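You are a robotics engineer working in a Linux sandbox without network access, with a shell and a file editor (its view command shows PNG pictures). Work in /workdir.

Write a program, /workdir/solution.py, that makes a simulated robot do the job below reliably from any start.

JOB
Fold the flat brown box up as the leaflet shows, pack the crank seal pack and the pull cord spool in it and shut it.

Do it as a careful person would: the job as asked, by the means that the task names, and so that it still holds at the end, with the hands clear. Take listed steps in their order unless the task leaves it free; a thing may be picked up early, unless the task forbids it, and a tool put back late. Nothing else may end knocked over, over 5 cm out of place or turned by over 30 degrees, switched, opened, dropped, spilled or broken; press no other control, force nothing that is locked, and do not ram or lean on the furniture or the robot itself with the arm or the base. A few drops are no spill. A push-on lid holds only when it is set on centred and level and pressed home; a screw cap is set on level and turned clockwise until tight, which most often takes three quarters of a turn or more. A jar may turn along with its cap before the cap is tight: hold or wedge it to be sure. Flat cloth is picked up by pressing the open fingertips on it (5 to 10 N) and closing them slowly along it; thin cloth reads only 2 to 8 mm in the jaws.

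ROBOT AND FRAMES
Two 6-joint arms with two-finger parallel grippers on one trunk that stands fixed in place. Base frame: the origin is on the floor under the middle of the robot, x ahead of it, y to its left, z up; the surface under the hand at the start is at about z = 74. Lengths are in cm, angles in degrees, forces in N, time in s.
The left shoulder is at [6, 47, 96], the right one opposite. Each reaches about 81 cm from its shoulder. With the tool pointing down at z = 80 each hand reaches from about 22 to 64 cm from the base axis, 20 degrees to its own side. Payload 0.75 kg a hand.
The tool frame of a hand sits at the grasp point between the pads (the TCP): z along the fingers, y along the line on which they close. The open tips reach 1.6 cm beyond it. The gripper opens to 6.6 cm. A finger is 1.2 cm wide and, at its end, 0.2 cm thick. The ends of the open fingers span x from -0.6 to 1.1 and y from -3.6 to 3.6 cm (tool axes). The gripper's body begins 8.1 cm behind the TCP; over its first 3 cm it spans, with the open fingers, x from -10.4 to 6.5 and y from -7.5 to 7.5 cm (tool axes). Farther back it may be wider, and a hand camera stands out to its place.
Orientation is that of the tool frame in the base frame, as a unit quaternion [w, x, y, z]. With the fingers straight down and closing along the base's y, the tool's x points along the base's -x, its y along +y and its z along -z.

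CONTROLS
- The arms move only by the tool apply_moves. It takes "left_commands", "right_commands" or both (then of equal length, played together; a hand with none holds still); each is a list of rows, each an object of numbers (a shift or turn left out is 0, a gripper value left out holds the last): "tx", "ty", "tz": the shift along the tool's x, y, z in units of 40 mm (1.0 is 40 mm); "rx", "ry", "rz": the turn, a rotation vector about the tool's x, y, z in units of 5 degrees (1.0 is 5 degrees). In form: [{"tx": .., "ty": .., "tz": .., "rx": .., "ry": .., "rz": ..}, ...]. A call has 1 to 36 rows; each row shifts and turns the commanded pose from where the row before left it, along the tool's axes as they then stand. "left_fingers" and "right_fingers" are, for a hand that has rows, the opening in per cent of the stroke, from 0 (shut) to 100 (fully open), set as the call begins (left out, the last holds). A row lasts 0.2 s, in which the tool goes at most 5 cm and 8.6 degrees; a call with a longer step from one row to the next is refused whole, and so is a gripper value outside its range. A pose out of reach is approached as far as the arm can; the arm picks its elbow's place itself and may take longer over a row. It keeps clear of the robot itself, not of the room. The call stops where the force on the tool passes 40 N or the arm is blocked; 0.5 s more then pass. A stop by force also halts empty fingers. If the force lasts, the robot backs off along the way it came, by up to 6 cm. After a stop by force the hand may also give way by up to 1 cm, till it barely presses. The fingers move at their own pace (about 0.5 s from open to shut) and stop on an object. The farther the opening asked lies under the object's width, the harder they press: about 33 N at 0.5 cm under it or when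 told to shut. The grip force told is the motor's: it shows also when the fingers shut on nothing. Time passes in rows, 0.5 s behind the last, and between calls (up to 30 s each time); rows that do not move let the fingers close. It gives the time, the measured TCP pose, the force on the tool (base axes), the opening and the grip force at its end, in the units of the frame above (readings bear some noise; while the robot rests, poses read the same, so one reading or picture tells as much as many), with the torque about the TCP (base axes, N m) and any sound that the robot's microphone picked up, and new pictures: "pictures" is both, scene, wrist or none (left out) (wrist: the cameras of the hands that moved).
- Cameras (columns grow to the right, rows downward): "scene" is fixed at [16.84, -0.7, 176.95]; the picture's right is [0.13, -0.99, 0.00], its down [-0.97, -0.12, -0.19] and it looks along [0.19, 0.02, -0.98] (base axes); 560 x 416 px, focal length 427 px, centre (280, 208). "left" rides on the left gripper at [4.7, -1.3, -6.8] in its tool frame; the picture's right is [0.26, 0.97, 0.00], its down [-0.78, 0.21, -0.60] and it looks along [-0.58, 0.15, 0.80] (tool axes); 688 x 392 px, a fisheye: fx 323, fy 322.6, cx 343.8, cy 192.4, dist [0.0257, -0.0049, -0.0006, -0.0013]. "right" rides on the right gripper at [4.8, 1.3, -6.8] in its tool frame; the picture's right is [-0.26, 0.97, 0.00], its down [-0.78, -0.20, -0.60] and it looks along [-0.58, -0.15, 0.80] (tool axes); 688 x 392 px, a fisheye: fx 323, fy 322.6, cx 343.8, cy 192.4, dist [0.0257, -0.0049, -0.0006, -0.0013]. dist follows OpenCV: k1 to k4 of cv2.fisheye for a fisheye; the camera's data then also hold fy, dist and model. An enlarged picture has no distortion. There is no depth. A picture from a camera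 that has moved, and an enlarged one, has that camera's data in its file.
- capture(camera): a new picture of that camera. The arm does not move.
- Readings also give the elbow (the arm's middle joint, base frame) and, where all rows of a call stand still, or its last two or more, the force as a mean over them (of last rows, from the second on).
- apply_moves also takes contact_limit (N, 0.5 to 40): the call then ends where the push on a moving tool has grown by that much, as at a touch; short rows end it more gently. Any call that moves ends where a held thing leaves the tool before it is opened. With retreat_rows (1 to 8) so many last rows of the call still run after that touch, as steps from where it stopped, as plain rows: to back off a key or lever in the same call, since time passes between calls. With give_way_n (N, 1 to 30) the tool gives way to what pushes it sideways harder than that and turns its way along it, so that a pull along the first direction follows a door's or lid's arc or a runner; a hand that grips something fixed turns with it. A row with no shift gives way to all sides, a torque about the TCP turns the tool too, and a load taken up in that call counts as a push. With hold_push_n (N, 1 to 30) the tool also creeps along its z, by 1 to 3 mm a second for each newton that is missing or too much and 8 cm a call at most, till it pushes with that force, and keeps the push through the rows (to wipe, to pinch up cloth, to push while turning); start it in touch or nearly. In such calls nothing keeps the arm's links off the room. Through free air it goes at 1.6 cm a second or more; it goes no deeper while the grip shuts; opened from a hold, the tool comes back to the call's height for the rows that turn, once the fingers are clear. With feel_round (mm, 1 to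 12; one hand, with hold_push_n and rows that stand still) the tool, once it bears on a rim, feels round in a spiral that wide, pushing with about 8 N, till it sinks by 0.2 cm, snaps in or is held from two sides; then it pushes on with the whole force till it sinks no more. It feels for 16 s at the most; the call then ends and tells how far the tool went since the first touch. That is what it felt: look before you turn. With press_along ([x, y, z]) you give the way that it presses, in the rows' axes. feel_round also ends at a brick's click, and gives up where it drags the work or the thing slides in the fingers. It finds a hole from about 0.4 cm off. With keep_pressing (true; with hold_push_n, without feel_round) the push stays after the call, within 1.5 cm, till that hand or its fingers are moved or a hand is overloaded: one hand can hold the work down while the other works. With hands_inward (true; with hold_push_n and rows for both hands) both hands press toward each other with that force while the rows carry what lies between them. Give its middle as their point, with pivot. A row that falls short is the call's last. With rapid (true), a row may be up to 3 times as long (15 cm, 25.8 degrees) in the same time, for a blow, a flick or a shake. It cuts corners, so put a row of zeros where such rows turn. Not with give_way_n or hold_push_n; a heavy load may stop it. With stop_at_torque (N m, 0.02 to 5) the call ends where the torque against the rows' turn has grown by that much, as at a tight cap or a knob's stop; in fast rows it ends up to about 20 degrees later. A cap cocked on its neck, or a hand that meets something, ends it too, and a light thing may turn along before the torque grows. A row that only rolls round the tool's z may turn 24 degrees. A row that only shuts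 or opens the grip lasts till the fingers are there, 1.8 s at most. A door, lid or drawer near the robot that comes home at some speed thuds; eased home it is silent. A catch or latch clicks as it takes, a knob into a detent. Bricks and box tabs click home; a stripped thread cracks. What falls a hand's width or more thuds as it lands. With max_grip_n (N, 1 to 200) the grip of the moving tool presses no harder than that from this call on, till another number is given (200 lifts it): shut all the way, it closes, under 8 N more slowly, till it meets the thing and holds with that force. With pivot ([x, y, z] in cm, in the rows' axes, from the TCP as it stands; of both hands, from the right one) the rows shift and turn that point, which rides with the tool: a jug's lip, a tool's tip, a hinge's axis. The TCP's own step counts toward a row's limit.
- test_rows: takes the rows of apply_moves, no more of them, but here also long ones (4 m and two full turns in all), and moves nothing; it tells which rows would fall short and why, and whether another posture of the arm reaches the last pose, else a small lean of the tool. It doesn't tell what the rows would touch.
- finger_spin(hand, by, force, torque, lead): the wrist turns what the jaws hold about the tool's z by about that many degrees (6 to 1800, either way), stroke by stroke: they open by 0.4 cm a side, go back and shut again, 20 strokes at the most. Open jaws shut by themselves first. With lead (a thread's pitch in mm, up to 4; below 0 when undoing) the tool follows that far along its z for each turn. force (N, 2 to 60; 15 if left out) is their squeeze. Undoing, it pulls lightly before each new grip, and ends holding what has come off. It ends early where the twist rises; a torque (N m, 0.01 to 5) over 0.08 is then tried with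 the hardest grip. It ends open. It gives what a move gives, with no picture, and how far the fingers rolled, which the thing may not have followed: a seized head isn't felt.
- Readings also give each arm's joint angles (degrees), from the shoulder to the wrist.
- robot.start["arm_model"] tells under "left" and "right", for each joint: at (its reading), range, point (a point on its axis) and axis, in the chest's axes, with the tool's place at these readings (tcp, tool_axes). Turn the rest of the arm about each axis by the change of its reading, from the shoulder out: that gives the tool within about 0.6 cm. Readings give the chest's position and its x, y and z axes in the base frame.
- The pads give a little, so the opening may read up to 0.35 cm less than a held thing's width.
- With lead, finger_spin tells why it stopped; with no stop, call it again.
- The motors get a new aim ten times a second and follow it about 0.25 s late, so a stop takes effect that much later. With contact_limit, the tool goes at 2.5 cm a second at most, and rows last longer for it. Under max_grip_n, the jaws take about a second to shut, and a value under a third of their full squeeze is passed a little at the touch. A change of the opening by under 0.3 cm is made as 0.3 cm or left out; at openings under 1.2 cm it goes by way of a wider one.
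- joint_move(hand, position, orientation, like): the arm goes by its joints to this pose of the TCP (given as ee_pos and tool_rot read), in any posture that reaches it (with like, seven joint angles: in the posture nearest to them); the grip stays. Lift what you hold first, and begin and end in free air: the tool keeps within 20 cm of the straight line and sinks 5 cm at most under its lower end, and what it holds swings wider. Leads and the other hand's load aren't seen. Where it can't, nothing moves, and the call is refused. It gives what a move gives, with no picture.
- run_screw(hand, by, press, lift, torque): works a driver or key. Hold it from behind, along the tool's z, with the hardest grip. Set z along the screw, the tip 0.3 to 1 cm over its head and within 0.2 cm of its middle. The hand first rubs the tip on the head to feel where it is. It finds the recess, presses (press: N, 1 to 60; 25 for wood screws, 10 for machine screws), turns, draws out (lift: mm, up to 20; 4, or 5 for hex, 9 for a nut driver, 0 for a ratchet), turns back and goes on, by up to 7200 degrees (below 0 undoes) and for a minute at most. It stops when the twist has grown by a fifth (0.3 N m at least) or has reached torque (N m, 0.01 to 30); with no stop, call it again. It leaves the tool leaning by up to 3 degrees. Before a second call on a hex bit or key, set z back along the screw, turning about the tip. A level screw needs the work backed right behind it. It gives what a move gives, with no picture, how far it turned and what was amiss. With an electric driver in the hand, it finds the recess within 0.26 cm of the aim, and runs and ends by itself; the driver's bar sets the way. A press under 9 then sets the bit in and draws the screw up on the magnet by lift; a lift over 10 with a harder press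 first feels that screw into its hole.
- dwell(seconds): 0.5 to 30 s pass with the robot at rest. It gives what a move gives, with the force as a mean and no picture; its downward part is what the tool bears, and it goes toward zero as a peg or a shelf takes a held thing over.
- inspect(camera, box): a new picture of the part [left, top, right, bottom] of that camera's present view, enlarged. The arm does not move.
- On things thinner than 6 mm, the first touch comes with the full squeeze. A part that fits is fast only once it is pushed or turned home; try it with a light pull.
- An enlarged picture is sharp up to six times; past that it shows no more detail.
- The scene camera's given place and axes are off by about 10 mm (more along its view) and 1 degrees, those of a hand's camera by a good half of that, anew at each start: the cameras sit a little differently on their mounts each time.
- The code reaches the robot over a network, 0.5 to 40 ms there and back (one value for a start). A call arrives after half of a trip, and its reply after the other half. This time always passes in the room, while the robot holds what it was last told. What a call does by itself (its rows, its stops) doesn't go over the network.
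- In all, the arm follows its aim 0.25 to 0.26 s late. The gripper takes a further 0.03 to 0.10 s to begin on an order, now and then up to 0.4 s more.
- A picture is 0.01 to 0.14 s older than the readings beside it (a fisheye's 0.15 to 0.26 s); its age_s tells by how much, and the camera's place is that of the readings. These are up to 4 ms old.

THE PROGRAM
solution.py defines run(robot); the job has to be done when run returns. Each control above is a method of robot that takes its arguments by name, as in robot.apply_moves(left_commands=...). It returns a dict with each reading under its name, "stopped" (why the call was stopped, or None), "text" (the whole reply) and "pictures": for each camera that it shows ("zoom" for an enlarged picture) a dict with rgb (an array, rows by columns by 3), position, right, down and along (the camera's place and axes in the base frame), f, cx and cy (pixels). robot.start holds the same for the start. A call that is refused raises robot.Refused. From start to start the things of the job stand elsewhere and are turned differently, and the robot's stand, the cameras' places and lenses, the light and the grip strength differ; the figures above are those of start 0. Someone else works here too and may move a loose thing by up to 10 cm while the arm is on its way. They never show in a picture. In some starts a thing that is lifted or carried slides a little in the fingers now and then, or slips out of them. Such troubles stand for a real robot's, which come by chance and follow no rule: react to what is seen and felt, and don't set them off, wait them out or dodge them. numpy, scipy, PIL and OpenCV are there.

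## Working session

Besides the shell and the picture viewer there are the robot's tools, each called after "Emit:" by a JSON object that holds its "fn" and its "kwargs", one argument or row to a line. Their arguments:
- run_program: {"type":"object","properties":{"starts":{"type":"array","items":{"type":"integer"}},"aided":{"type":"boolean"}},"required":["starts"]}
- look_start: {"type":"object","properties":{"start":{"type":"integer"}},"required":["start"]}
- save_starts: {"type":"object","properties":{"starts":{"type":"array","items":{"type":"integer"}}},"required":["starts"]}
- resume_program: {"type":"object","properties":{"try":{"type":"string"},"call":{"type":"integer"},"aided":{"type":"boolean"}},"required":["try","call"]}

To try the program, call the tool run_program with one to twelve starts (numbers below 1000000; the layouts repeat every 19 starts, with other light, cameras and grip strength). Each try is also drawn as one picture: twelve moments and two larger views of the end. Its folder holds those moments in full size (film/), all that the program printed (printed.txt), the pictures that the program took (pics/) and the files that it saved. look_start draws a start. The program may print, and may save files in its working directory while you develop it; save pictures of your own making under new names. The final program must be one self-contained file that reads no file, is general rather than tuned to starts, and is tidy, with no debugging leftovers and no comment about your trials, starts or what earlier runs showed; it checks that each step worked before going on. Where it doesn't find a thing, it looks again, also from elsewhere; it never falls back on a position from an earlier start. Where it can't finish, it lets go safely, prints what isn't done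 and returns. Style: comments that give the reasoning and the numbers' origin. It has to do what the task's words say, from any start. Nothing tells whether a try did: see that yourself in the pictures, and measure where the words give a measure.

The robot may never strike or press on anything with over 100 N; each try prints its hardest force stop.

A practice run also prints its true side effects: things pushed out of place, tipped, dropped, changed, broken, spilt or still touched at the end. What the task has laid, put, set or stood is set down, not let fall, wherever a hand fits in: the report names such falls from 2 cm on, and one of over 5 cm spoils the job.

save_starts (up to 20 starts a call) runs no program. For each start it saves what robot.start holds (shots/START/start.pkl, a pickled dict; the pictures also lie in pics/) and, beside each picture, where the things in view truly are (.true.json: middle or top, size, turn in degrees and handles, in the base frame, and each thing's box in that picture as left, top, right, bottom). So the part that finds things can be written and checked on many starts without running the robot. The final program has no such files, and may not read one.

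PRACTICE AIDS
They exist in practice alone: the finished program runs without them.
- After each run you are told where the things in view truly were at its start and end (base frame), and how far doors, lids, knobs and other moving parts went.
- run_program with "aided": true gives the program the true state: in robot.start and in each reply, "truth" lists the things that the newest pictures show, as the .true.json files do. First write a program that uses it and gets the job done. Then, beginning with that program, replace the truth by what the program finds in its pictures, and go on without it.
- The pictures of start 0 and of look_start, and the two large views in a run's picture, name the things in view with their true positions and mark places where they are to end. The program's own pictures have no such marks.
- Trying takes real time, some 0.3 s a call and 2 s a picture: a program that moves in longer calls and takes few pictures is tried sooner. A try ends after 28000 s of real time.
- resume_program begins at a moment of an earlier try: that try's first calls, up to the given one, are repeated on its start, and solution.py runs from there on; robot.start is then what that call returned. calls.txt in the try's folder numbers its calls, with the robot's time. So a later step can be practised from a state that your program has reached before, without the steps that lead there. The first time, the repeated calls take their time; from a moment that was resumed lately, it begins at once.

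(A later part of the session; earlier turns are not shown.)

```bash
cd /workdir && ls -la . src dev runs && wc -l src/*.py
```

```text
.:
total 40
drwxr-xr-x  8 agent agent 4096 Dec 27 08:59 .
drwxr-xr-x 22 root  root  4096 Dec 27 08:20 ..
drwxr-xr-x  3 agent agent 4096 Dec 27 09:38 dev
-rw-r--r--  1 agent agent 1159 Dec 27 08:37 geo.py
drwxr-xr-x  2 agent agent 4096 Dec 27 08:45 pics
drwxr-xr-x 22 agent agent 4096 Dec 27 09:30 runs
drwxr-xr-x 21 agent agent 4096 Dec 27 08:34 shots
-rw-r--r--  1 agent agent 1841 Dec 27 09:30 solution.py
drwxr-xr-x  3 agent agent 4096 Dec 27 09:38 src
drwxr-xr-x  3 agent agent 4096 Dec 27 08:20 start0

dev:
total 352
drwxr-xr-x 3 agent agent   4096 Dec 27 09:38 .
drwxr-xr-x 8 agent agent   4096 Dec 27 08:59 ..
drwxr-xr-x 2 agent agent   4096 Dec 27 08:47 __pycache__
-rw-r--r-- 1 agent agent 128160 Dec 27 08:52 cal3.pkl
-rw-r--r-- 1 agent agent 126710 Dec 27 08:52 cal4.pkl
-rw-r--r-- 1 agent agent   5627 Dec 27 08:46 core.py
-rw-r--r-- 1 agent agent    855 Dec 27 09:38 d1.py
-rw-r--r-- 1 agent agent    876 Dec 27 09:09 dyn.py
-rw-r--r-- 1 agent agent   1060 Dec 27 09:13 dyn2.py
-rw-r--r-- 1 agent agent    997 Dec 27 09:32 hand.py
-rw-r--r-- 1 agent agent   1050 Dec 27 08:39 kin0.py
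-rw-r--r-- 1 agent agent   2204 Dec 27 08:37 lib0.py
-rw-r--r-- 1 agent agent    639 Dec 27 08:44 mont.py
-rw-r--r-- 1 agent agent   1570 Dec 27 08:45 rect.py
-rw-r--r-- 1 agent agent    715 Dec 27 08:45 rect2.py
-rw-r--r-- 1 agent agent    945 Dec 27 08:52 t1.py
-rw-r--r-- 1 agent agent   2307 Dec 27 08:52 t2.py
-rw-r--r-- 1 agent agent   4170 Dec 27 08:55 t3.py
-rw-r--r-- 1 agent agent    584 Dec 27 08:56 t4.py
-rw-r--r-- 1 agent agent    666 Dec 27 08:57 t5.py
-rw-r--r-- 1 agent agent    420 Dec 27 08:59 t6.py
-rw-r--r-- 1 agent agent    481 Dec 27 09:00 t7.py
-rw-r--r-- 1 agent agent   4528 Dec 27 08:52 vis.py

runs:
total 88
drwxr-xr-x 22 agent agent 4096 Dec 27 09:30 .
drwxr-xr-x  8 agent agent 4096 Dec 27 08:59 ..
drwxr-xr-x  4 agent agent 4096 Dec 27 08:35 002_start1
drwxr-xr-x  4 agent agent 4096 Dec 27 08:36 003_start17
drwxr-xr-x  4 agent agent 4096 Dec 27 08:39 004_start1
drwxr-xr-x  4 agent agent 4096 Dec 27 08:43 005_start13
drwxr-xr-x  4 agent agent 4096 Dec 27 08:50 006_start3
drwxr-xr-x  4 agent agent 4096 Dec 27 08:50 006_start4
drwxr-xr-x  5 agent agent 4096 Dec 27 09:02 007_start1
drwxr-xr-x  4 agent agent 4096 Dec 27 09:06 008_start1
drwxr-xr-x  4 agent agent 4096 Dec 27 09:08 009_start1
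drwxr-xr-x  4 agent agent 4096 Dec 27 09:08 009_start8
drwxr-xr-x  4 agent agent 4096 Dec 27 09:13 010_start1
drwxr-xr-x  4 agent agent 4096 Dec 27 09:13 010_start12
drwxr-xr-x  4 agent agent 4096 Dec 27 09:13 010_start4
drwxr-xr-x  4 agent agent 4096 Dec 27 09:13 010_start9
drwxr-xr-x  4 agent agent 4096 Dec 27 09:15 011_start1
drwxr-xr-x  4 agent agent 4096 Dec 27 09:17 012_start1
drwxr-xr-x  4 agent agent 4096 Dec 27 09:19 013_start1
drwxr-xr-x  4 agent agent 4096 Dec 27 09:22 014_start1
drwxr-xr-x  4 agent agent 4096 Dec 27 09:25 015_start1
drwxr-xr-x  4 agent agent 4096 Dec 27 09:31 016_start1

src:
total 68
drwxr-xr-x 3 agent agent 4096 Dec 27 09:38 .
drwxr-xr-x 8 agent agent 4096 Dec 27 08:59 ..
drwxr-xr-x 2 agent agent 4096 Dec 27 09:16 __pycache__
-rw-r--r-- 1 agent agent 1844 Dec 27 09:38 a_math.py
-rw-r--r-- 1 agent agent 8767 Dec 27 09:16 b_arm.py
-rw-r--r-- 1 agent agent 6426 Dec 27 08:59 c_cam.py
-rw-r--r-- 1 agent agent 8017 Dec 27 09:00 d_card.py
-rw-r--r-- 1 agent agent 5357 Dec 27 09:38 dev.py
-rw-r--r-- 1 agent agent 3106 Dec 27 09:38 e_room.py
-rw-r--r-- 1 agent agent 6210 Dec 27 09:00 e_scene.py
-rw-r--r-- 1 agent agent 3087 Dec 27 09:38 f_rig.py
   91 src/a_math.py
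  182 src/b_arm.py
  136 src/c_cam.py
  172 src/d_card.py
   86 src/dev.py
   73 src/e_room.py
  137 src/e_scene.py
   68 src/f_rig.py
  945 total
```

```bash
cd /workdir && cat src/a_math.py src/b_arm.py
```

```text
import time

import cv2
import numpy as np
from scipy.ndimage import map_coordinates
from scipy.spatial.distance import cdist
from scipy.spatial.transform import Rotation


class Trouble(Exception):
    """A step cannot be done; the message says which."""


# ---------------------------------------------------------------- geometry

def vec(*a):
    return np.array(a if len(a) > 1 else a[0], float)


def norm(v):
    return float(np.linalg.norm(v))


def unit(v):
    return vec(v) / norm(v)


def sind(a):
    return np.sin(np.radians(a))


def cosd(a):
    return np.cos(np.radians(a))


def atan2d(y, x):
    return np.degrees(np.arctan2(y, x))


def rot(v):
    """Matrix of a rotation vector given in degrees."""
    return Rotation.from_rotvec(np.radians(v)).as_matrix()


def rotvec(R):
    return np.degrees(Rotation.from_matrix(R).as_rotvec())


def rot_x(a):
    c, s = cosd(a), sind(a)
    return np.array([[1, 0, 0], [0, c, -s], [0, s, c]])


def rot_y(a):
    c, s = cosd(a), sind(a)
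    return np.array([[c, 0, s], [0, 1, 0], [-s, 0, c]])


def rot_z(a):
    c, s = cosd(a), sind(a)
    return np.array([[c, -s, 0], [s, c, 0], [0, 0, 1]])


def axes(z, y):
    """Tool orientation with the fingers along z, closing as nearly along y as that allows."""
    z = unit(z)
    y = unit(vec(y) - z * (vec(y) @ z))
    return np.c_[np.cross(y, z), y, z]


def nudge(pose, x):
    """A pose (place, axes) shifted by x[:3] and turned about its own origin by x[3:]."""
    return pose[0] + x[:3], rot(x[3:6]) @ pose[1]


def compose(a, b):
    return a[0] + a[1] @ b[0], a[1] @ b[1]


def invert(a):
    return -a[1].T @ a[0], a[1].T


def jacobian(f, x, step=1e-3):
    r = f(x)
    return r, np.array([(f(x + step * e) - r) / step for e in np.eye(len(x))]).T


HANDS = ("left", "right")
TABLE = 74.0
DOWN = np.diag([-1.0, 1.0, -1.0])
from a_math import *  #dev


# ---------------------------------------------------------------- the arms

# Links as robot.start["arm_model"] gives them with all joints at zero (cm).
UPPER_ARM, FOREARM, HAND = vec(5.955, 0, 30), 30.0, 19.97
JOINT_LOW, JOINT_HIGH = vec(-175, -104, 2, -175, -105, -175), vec(175, 70, 178, 175, 126, 175)
# A joint stops short of its aim by its friction, and sags by a bias that differs from day to
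# day (degrees, at 7 N m on the shoulder; both grow with that load, see Arm.expected_lag).
JOINT_FRICTION, JOINT_BIAS = vec(0.13, 1.06, 0.37, 0.13, 0.24, 0.2), vec(0.06, 0.3, 0, -0.27, 0.08, 0.2)
# N m per degree, from pressing on the table.
JOINT_STIFFNESS = vec(2.5, 4.8, 3.3, 1.5, 3.0, 1.0)
# Middle of the shut fingers' end, in the tool frame.
TIP = vec(0.41, 0, 1.6)


class Arm:
    """One arm: kinematics, the errors of its readings, and the lag of its soft joints.

    "Motor" angles are those that the robot reads and aims at; "true" ones differ from
    them by offsets that are measured with the hand's camera (see Scene.calibrate).
    """

    def __init__(self, name, start):
        self.name = name
        self.side = 1 if name == "left" else -1
        self.shoulder = vec(start["chest position"]) + vec(start["arm_model"][name]["point"][1])
        # The left arm counts its three roll joints the other way round.
        self.signs = vec(-1, 1, 1, -1, 1, -1) if name == "left" else np.ones(6)
        self.errors = np.zeros(len(ERROR_SPREAD))
        self.bias, self.bias_count = JOINT_BIAS.copy(), np.ones(6)
        self.read(start)
        self.resync()

    def chain(self, q):
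        """Elbow, wrist centre and tool axes at joint angles q."""
        waist = rot_z(q[0])
        fore = waist @ rot_y(q[1] + q[2])
        elbow = self.shoulder + waist @ rot_y(q[1]) @ UPPER_ARM
        return elbow, elbow + fore[:, 2] * FOREARM, fore @ rot_z(q[3]) @ rot_y(q[4]) @ rot_z(q[5])

    def fk(self, q):
        _, wrist, R = self.chain(q)
        return wrist + R[:, 2] * HAND, R

    def ik(self, pose, near=None):
        """Joint angles (elbow up, wrist bent forward) for a TCP pose; None if too far."""
        p, R = pose
        w = p - R[:, 2] * HAND - self.shoulder
        reach, upper = np.hypot(w[0], w[1]), norm(UPPER_ARM)
        kink = atan2d(UPPER_ARM[0], UPPER_ARM[2])
        c = (w @ w - upper ** 2 - FOREARM ** 2) / (2 * upper * FOREARM)
        if abs(c) > 1:
            return None
        bend = np.degrees(np.arccos(c))
        waist, elbow = atan2d(w[1], w[0]), bend + kink
        shoulder = atan2d(reach, w[2]) - atan2d(FOREARM * sind(bend), upper + FOREARM * c) - kink
        M = (rot_z(waist) @ rot_y(shoulder + elbow)).T @ R
        q = vec(waist, shoulder, elbow, atan2d(M[1, 2], M[0, 2]),
                np.degrees(np.arccos(np.clip(M[2, 2], -1, 1))), atan2d(M[2, 1], -M[2, 0]))
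        if near is not None:
            q[3::2] += 360 * np.round((near[3::2] - q[3::2]) / 360)
        return q

    def load(self, q):
        """Rough gravity torque on the shoulder, N m (three lumped links of under 1 kg)."""
        elbow, wrist, R = self.chain(q)
        out = vec(cosd(q[0]), sind(q[0]), 0)
        moment = 0.95 * elbow + 1.35 * wrist + 7.2 * R[:, 2] - 2.3 * self.shoulder
        return max(0.098 * moment @ out, 2.5)

    def offsets(self, q, errors=None):
        e = self.errors if errors is None else errors
        return e[:6] + vec(0, e[12] * (self.load(q) - 8), 0, 0, 0, 0)

    def true_pose(self, q=None, errors=None):
        q = self.q if q is None else q
        return self.fk(q + self.offsets(q, errors))

    def mount(self, errors=None):
        """The camera's pose in the tool frame."""
        e = self.errors if errors is None else errors
        s = self.side
        nominal = axes((-0.5767, 0.1529 * s, 0.8025), (-0.7758, 0.2053 * s, -0.5966))
        return nudge((vec(4.75, -1.26 * s, -6.76), nominal), e[6:12])

    def camera_pose(self, q=None, errors=None):
        return compose(self.true_pose(q, errors), self.mount(errors))

    def motor_angles(self, pose, near=None):
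        """Motor angles that put the TCP truly at the pose; None where the joints can't."""
        q = self.ik(pose, near)
        if q is None:
            return None
        q = q - self.offsets(q)
        # Keep off the joint limits, the stretched elbow and the straight wrist.
        if np.any(q < JOINT_LOW + 3) or np.any(q > JOINT_HIGH - 3) or q[2] < 22 or q[4] < 8:
            return None
        return q

    def read(self, reply):
        n = self.name
        w, x, y, z = reply[n + "_tool_rot"]
        self.read_pose = vec(reply[n + "_ee_pos"]), Rotation.from_quat([x, y, z, w]).as_matrix()
        self.q = vec(reply[n + "_joint angles"])[[0, 1, 3, 4, 5, 6]] * self.signs
        # The pose is read more finely than the angles (0.1 mm against 0.1 degree).
        fine = self.ik(self.read_pose, self.q)
        if fine is not None and np.abs(fine - self.q).max() < 1:
            self.q = (self.q + fine) / 2
        self.force = vec(reply[n + "_contact_force"])
        self.opening = reply[n + "_opening"]

    def resync(self):
        """The robot's commanded pose has become the measured one (start, or after a stop)."""
        self.command, self.goal, self.aim = self.read_pose, self.q.copy(), self.q.copy()
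        self.heading, self.push, self.pushed = np.zeros(6), np.zeros(3), self.q.copy()

    def expected_lag(self, q):
        """Where the joints come to rest against their aim, in free air."""
        extra = vec(0, self.load(q) - 7, 0, 0, 0, 0)
        return self.bias + 0.155 * extra - self.heading * (JOINT_FRICTION + 0.08 * extra)

    def learn_lag(self, moved):
        """After a move through free air, update the bias of the joints that moved clearly."""
        clear = (np.abs(moved) > 1.5) & (np.abs(self.heading) == 1)
        self.bias_count = np.minimum(self.bias_count + clear, 6)
        self.bias += clear * (self.q - self.aim - self.expected_lag(self.q)) / self.bias_count

    def yielding(self, q, force):
        """How far beyond q the joints have to be aimed for the fingertips to push with this force."""
        def tips(x):
            p, R = self.fk(x)
            return p + R @ TIP
        return force @ jacobian(tips, q)[1] * np.degrees(0.01) / JOINT_STIFFNESS

    def rows(self, path):
        """apply_moves rows for a list of (motor angles, push), aimed ahead by the joints' lag."""
        out = []
        p, R = self.command
        for q, push in path:
            pushed = q + self.yielding(q, push) if push.any() else q
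            self.heading = np.clip(self.heading + (pushed - self.pushed) / 0.1, -1, 1)
            self.goal, self.push, self.pushed, self.aim = q, push, pushed, pushed - self.expected_lag(q)
            p1, R1 = self.fk(self.aim)
            shift, turn = R.T @ (p1 - p), rotvec(R.T @ R1)
            # A row may go 5 cm and 8.6 degrees; the rest is made up in the next one.
            k = min(1, 4.9 / max(norm(shift), 1e-9), 8.4 / max(norm(turn), 1e-9))
            shift, turn = k * shift, k * turn
            values = np.r_[shift / 4, turn / 5]
            out.append({key: float(v) for key, v in zip(("tx", "ty", "tz", "rx", "ry", "rz"), values)})
            p, R = p + R @ shift, R @ rot(turn)
        self.command = p, R
        return out

    def straight(self, q, pose, speed, turn=7.0):
        """Motor angles, one a row, from q to a true pose; the fingertips go in a straight line."""
        p0, R0 = self.true_pose(q)
        t0, t1 = p0 + R0 @ TIP, pose[0] + pose[1] @ TIP
        d = rotvec(R0.T @ pose[1])
        n = max(1, int(np.ceil(max(norm(t1 - t0) / speed, norm(d) / turn) - 1e-3)))
        path = []
        for i in range(1, n + 1):
            R = R0 @ rot(d * i / n)
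            q = self.motor_angles((t0 + (t1 - t0) * i / n - R @ TIP, R), q)
            if q is None:
                raise Trouble(f"the {self.name} hand cannot reach {np.round(pose[0], 1)}")
            path.append(q)
        return path

    def sweep(self, q0, q1, speed=4.0, turn=7.5):
        """Motor angles, one a row, that go evenly in every joint from q0 to q1."""
        poses = [self.fk(q0 + (q1 - q0) * t) for t in np.linspace(0, 1, 7)]
        pace = max(max(norm(a[0] - b[0]) / speed, norm(rotvec(a[1].T @ b[1])) / turn)
                   for a, b in zip(poses, poses[1:]))
        n = max(1, int(np.ceil(6 * pace)))
        return [(q0 + (q1 - q0) * i / n, np.zeros(3)) for i in range(1, n + 1)]


# Expected size of an arm's errors: six joint offsets (degrees; the task gives 2 to 6 for the
# tool), the camera's shift (cm) and turn on its mount, and the shoulder's sag per N m.
ERROR_SPREAD = vec(1.5, 1.5, 1.5, 4, 3, 4, 0.5, 0.5, 0.6, 0.4, 0.4, 0.4, 0.1)
```

```bash
cd /workdir && cat src/c_cam.py src/d_card.py
```

```text
from b_arm import *  #dev


# ---------------------------------------------------------------- pictures

class Picture:
    """A picture with its lens model and the colour measure that tells card from the table."""

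    def __init__(self, data):
        self.pose = vec(data["position"]), axes(data["along"], data["down"])
        self.f = vec(data["f"], data.get("fy", data["f"]))
        self.c = vec(data["cx"], data["cy"]) - 0.5
        self.fisheye = data["dist"] if data.get("model") == "fisheye" else None
        self.rgb = cv2.GaussianBlur(np.asarray(data["rgb"], np.float32), (0, 0), 0.7)
        self.light = self.rgb.sum(2)
        self.red_blue = self.rgb[..., 0] - self.rgb[..., 2]
        # About +0.2 on brown card, -0.2 on the blue table, near 0 on grey, white and black.
        self.warmth = self.red_blue / (self.light + 30)

    def project(self, points, pose=None):
        p, R = pose or self.pose
        d = (points - p) @ R
        if self.fisheye is None:
            return self.c + self.f * d[..., :2] / np.maximum(d[..., 2:], 1e-3)
        r = np.maximum(np.hypot(d[..., 0], d[..., 1]), 1e-9)
        t = np.minimum(np.arctan2(r, d[..., 2]), 1.6)
        return self.c + self.f * d[..., :2] * (t * self.stretch(t) / r)[..., None]

    def stretch(self, t):
        k, t2 = self.fisheye, t * t
        return 1 + t2 * (k[0] + t2 * (k[1] + t2 * (k[2] + t2 * k[3])))

    def on_plane(self, pixels, z, pose=None):
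        """Where the rays through these pixels meet the level plane at height z."""
        p, R = pose or self.pose
        m = (np.asarray(pixels, float) - self.c) / self.f
        if self.fisheye is not None:
            r = np.maximum(np.linalg.norm(m, axis=-1, keepdims=True), 1e-9)
            t = r
            for _ in range(6):
                t = r / self.stretch(t)
            m = m * np.tan(np.minimum(t, 1.5)) / r
        d = np.concatenate([m, np.ones_like(m[..., :1])], -1) @ R.T
        return p + d * ((z - p[2]) / np.minimum(d[..., 2:], -1e-3))

    @staticmethod
    def sample(image, pixels, outside=np.nan):
        return map_coordinates(image, [pixels[..., 1], pixels[..., 0]], order=1, cval=outside)

    def across(self, points, along, outward, pose):
        """Pixels of edge points, and the edges' unit normals in the picture."""
        x = self.project(points, pose)
        t = self.project(points + 0.05 * along, pose) - x
        n = np.c_[t[:, 1], -t[:, 0]] / (np.linalg.norm(t, axis=1)[:, None] + 1e-9)
        side = ((self.project(points + 0.05 * outward, pose) - x) * n).sum(1)
        return x, n * np.where(side < 0, -1, 1)[:, None]

    def find_steps(self, x, n, reach, score, value):
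        """Search along the normals for the best-scoring step; place it by the fall of `value`.

        score(inside, before, after, outside) gets sample positions 2.5 and 1 px to either side.
        Returns which points have a step, and its pixels.
        """
        s = np.arange(-reach - 2.5, reach + 2.51, 0.5)
        line = x[:, None] + s[None, :, None] * n[:, None]
        g = np.nan_to_num(score(line))
        s = s[5:-5]
        best = (g * np.exp(-0.5 * (s / reach) ** 2)).argmax(1)
        v = np.nan_to_num(self.sample(value, line))
        window = np.abs(np.arange(len(s))[None] - best[:, None]) <= 4
        fall = (np.maximum(v[:, 4:-6] - v[:, 6:-4], 0) * window) ** 2
        shift = (fall * s).sum(1) / (fall.sum(1) + 1e-9)
        return g[np.arange(len(x)), best] > 0, x + shift[:, None] * n

    def card_edges(self, x, n, reach):
        """Steps from card (inside) to table (outside)."""
        def score(line):
            w = self.sample(self.warmth, line)
            fall = w[:, 3:-7] - w[:, 7:-3]
            return fall * (fall > 0.06) * (w[:, :-10] > 0.1) * (w[:, 10:] < -0.03)
        return self.find_steps(x, n, reach, score, self.red_blue)

    def dark_edges(self, x, n, reach):
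        """Steps from a black finger (inside) to anything lighter."""
        def score(line):
            v = np.log(self.sample(self.light, line) + 20)
            rise = v[:, 8:-2] - v[:, 2:-8]
            return rise * (rise > 0.3)
        return self.find_steps(x, n, reach, score, -self.light)


def robust_step(residuals, J, scale):
    """Normal equations of pixel residuals, with those far beyond `scale` played down.

    Neighbouring edge points err alike, so three of them count as one.
    """
    w = 1 / (scale ** 2 + residuals ** 2) / 3
    return J.T @ (J * w[:, None]), J.T @ (w * residuals)


def finger_edges(opening):
    """Points on the three straight edges by which the hand's camera sees each fingertip.

    Measured on the fingers: the end runs from x = -0.08 to 0.9 at z = 1.6; going back, the
    pad's far edge leaves it with slopes 0.353 (x) and 0.096 (y), the back's near edge with
    0.208 and 0.41.
    """
    edges = [((-0.08, 0, 1.6), (-0.353, 0.096, -1), (-1, 0, 0), np.linspace(0.3, 5, 12)),
             ((-0.08, 0, 1.6), (1, 0, 0), (0, 0, 1), np.linspace(0.2, 0.8, 5)),
             ((0.896, 0.256, 1.6), (0.208, 0.41, -1), (1, 1, 0), np.linspace(0.3, 3.2, 10))]
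    rows = np.array([[(vec(a) + vec(0, opening / 2, 0) + t * vec(d)) * (1, s, 1),
                      unit(d) * (1, s, 1), vec(out) * (1, s, 1)]
                     for s in (1, -1) for a, d, out, ts in edges for t in ts])
    return rows[:, 0], rows[:, 1], rows[:, 2]


def fit_mount(picture, arm):
    """The camera's error on its mount, from the open fingers in its picture.

    Returns the six errors and their information matrix, or None if the fingers don't stand out.
    """
    points, along, outward = finger_edges(arm.opening)
    nominal = arm.mount(np.zeros(len(ERROR_SPREAD)))
    prior = np.diag(1 / ERROR_SPREAD[6:12] ** 2)
    seeds = [arm.errors[6:12]] + [np.r_[s * e, 0, 0, 0] for e in np.diag([0.6, 0.6, 1.0]) for s in (1, -1)]
    for x in seeds:
        for reach in (30, 30, 15, 8, 4, 3):
            pixels, n = picture.across(points, along, outward, nudge(nominal, x))
            good, seen = picture.dark_edges(pixels, n, reach)
            for _ in range(3):
                r, J = jacobian(lambda e: ((picture.project(points, nudge(nominal, e)) - seen) * n).sum(1)[good], x)
                H, g = robust_step(r, J, max(0.4, reach / 5))
                x = x - np.linalg.solve(H + prior, g + prior @ x)
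        if (np.abs(r) < 1).sum() >= 0.8 * len(points):
            return x, H
    return None
from c_cam import *  #dev


# ---------------------------------------------------------------- the box

# The box frame has its origin on the table under the middle of the bottom panel, with v along
# the blank toward the lid and u across it. Outlines (cm) are measured on the flat blank.
CARD = 0.3
HALF_U, HALF_V, WALL = 8.65, 7.65, 5.8
LID_HALF, LID_LENGTH = 8.2, 14.31


def both_halves(half):
    return half + [(-u, v) for u, v in reversed(half)]


def make_panels():
    """name: (parent, point on its crease, crease axis for folding up, outline)."""
    to_front, to_back = (-1, 0, 0), (1, 0, 0)
    panels = {
        "bottom": (None, (0, 0), to_back, both_halves([(8.65, -7.65), (8.65, 7.65)])),
        "front": ("bottom", (0, -7.65), to_front, both_halves([(8.8, -13.47), (8.8, -7.65)])),
        "top": ("front", (0, -13.47), to_front, both_halves([(8.33, -14.15), (8.36, -13.47)])),
        "inner": ("top", (0, -14.15), to_front, both_halves(
            [(3.0, -19.77), (3.25, -20.07), (6.3, -20.07), (6.52, -19.77), (8.05, -19.77), (8.33, -14.15)])),
        "back": ("bottom", (0, 7.65), to_back, both_halves([(8.63, 7.65), (8.63, 13.44)])),
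        "lid": ("back", (0, 13.44), to_back, both_halves([(8.2, 13.44), (8.2, 27.75)])),
        "flap": ("lid", (0, 27.75), to_back, both_halves([(7.7, 27.75), (6.5, 32.67)])),
    }
    side = [(8.65, -7.36), (14.42, -7.36), (14.42, 7.36), (8.65, 7.36)]
    ear = [(8.97, 7.32), (14.22, 7.32), (14.22, 11.31), (13.2, 13.31), (8.97, 13.31)]
    wing = [(8.2, 14.15), (9.15, 14.35), (10.0, 14.9), (11.1, 16.03), (12.12, 17.6), (13.12, 19.57),
            (13.12, 25.1), (8.2, 27.07)]
    for s, mark in ((1, "+"), (-1, "-")):
        def flip(outline, t=1):
            return [(s * u, t * v) for u, v in outline][::s * t]
        panels["side" + mark] = ("bottom", (s * 8.65, 0), (0, -s, 0), flip(side))
        panels["front ear" + mark] = ("side" + mark, (0, -7.32), to_front, flip(ear, -1))
        panels["back ear" + mark] = ("side" + mark, (0, 7.32), to_back, flip(ear))
        panels["wing" + mark] = ("lid", (s * 8.2, 0), (0, -s, 0), flip(wing))
    return panels


PANELS = make_panels()
CREASES = list(PANELS)[1:]
SLOTS = [[(s * 4.765 + a * 1.835, -6.98 + b * 0.24) for a, b in ((-1, -1), (-1, 1), (1, 1), (1, -1))]
         for s in (1, -1)]


def fold(angles):
    """Pose of each panel in the box frame; a panel's flat (u, v, height over mid-card) is its own frame."""
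    poses = {"bottom": (vec(0, 0, CARD / 2), np.eye(3))}
    for name in CREASES:
        parent, (u, v), axis, _ = PANELS[name]
        R = rot_x(axis[0] * angles[name]) if axis[0] else rot_y(axis[1] * angles[name])
        poses[name] = compose(poses[parent], (vec(u, v, 0) - R @ vec(u, v, 0), R))
    return poses


def on_panel(angles, name, u, v, height=0.0):
    p, R = fold(angles)[name]
    return p + R @ vec(u, v, height)


def edge_samples():
    """Points along every panel's outline and the slots: panel number, place, direction."""
    rows = []
    for i, (name, panel) in enumerate(PANELS.items()):
        for outline in [panel[3]] + (SLOTS if name == "bottom" else []):
            for a, b in zip(vec(outline), np.roll(vec(outline), -1, 0)):
                length = norm(b - a)
                if length > 0.9:
                    for t in np.linspace(0.25, length - 0.25, max(2, int(length / 0.6))):
                        rows.append(np.r_[i, a + (b - a) * t / length, 0, (b - a) / length, 0])
    rows = np.array(rows)
    return rows[:, 0].astype(int), rows[:, 1:4], rows[:, 4:7]


EDGE_PANEL, EDGE_POINT, EDGE_ALONG = edge_samples()


def stacked(angles):
    poses = list(fold(angles).values())
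    return np.array([p for p, _ in poses]), np.array([R for _, R in poses])


def inside(outline, points):
    a = vec(outline)
    b = np.roll(a, -1, 0)
    x, y = points[:, :1], points[:, 1:2]
    crosses = (a[:, 1] > y) != (b[:, 1] > y)
    at = a[:, 0] + (y - a[:, 1]) * (b[:, 0] - a[:, 0]) / (b[:, 1] - a[:, 1] + 1e-12)
    return (crosses & (x < at)).sum(1) % 2 == 1


def card_hits(angles, eye, points):
    """For rays from the eye through the points: how far along (1 = at the point) each panel is met."""
    hits = np.full((len(points), len(PANELS)), np.inf)
    for i, ((name, (p, R)), panel) in enumerate(zip(fold(angles).items(), PANELS.values())):
        o, d = (eye - p) @ R, (points - eye) @ R
        t = -o[2] / np.where(np.abs(d[:, 2]) < 1e-9, 1e-9, d[:, 2])
        at = o[:2] + t[:, None] * d[:, :2]
        met = (t > 0) & inside(panel[3], at)
        if name == "bottom":
            met &= ~(inside(SLOTS[0], at) | inside(SLOTS[1], at))
        hits[met, i] = t[met]
    return hits


def silhouette(picture, pose, angles, reach):
    """Match the model's outline against the table in a picture (pose: camera in the box frame).

    Returns the matched points (panel number, place on it), their pixels and normals, and the
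    panel numbers of all the points that should have shown.
    """
    shifts, turns = stacked(angles)
    R = turns[EDGE_PANEL]
    along = np.einsum("nij,nj->ni", R, EDGE_ALONG)
    face = R[:, :, 2]
    outward = np.cross(along, face)
    middle = shifts[EDGE_PANEL] + np.einsum("nij,nj->ni", R, EDGE_POINT)
    # Of the card's two faces, the one whose edge lies farther out makes the outline.
    beyond = np.cross(along, middle - pose[0])
    beyond *= np.sign((beyond * outward).sum(1))[:, None] / np.linalg.norm(beyond, axis=1)[:, None]
    height = np.sign((beyond * face).sum(1)) * CARD / 2
    points = middle + height[:, None] * face
    x, n = picture.across(points, along, beyond, pose)
    rows, columns = picture.light.shape
    shows = (np.isinf(card_hits(angles, pose[0], points + 0.2 * beyond)).all(1)
             & ((points - pose[0]) @ pose[1][:, 2] > 1)
             & (x > 3).all(1) & (x < (columns - 4, rows - 4)).all(1))
    good, seen = picture.card_edges(x[shows], n[shows], reach)
    local = EDGE_POINT + height[:, None] * (0, 0, 1)
    return EDGE_PANEL[shows][good], local[shows][good], seen[good], n[shows][good], EDGE_PANEL[shows]


def table_map(views, cell=0.5):
    """The table from above, x from 0 to 80 and y from -60 to 80: +1 card, -1 table, 0 anything else."""
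    x, y = np.meshgrid(np.arange(0, 80, cell), np.arange(-60, 80, cell), indexing="ij")
    points = np.stack([x, y, np.full_like(x, TABLE + CARD)], -1)
    votes = np.zeros_like(x)
    for picture, pose in views:
        pixels = picture.project(points, pose)
        warmth = picture.sample(picture.warmth, pixels, 0)
        lit = (picture.sample(picture.light, pixels, 0) > 110) & ((points - pose[0]) @ pose[1][:, 2] > 1)
        votes += lit * ((warmth > 0.11) * 1.0 - (warmth < -0.04))
    return np.clip(votes, -1, 1).astype(np.float32)


def find_blank(views, cell=0.5):
    """Best match of the flat blank's shape anywhere on the table: score (up to 1) and (x, y, yaw)."""
    half = int(38 / cell)
    seen = cv2.copyMakeBorder(table_map(views, cell), half, half, half, half, cv2.BORDER_CONSTANT, value=0)
    best = (-1, None)
    for yaw in range(-180, 180, 3):
        shape = np.zeros((2 * half + 1,) * 2, np.uint8)
        for panel in PANELS.values():
            outline = vec(panel[3]) @ rot_z(yaw)[:2, :2].T / cell + half
            cv2.fillPoly(shape, [np.int32(np.round(outline[:, ::-1] * 16))], 1, shift=4)
        # Card just inside the outline and table just outside it count alike, so that a plain
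        # brown floor or wall scores nothing.
        ring = cv2.getStructuringElement(cv2.MORPH_ELLIPSE, (13, 13))
        outer, inner = cv2.dilate(shape, ring) - shape, shape - 0.8 * cv2.erode(shape, ring)
        pattern = (inner / inner.sum() - outer / outer.sum()).astype(np.float32) / 2
        _, score, _, (j, i) = cv2.minMaxLoc(cv2.matchTemplate(seen, pattern, cv2.TM_CCORR))
        if score > best[0]:
            best = (score, vec(i * cell, j * cell - 60, yaw))
    return best


def box_pose(place):
    return vec(place[0], place[1], TABLE), rot_z(place[2])
```

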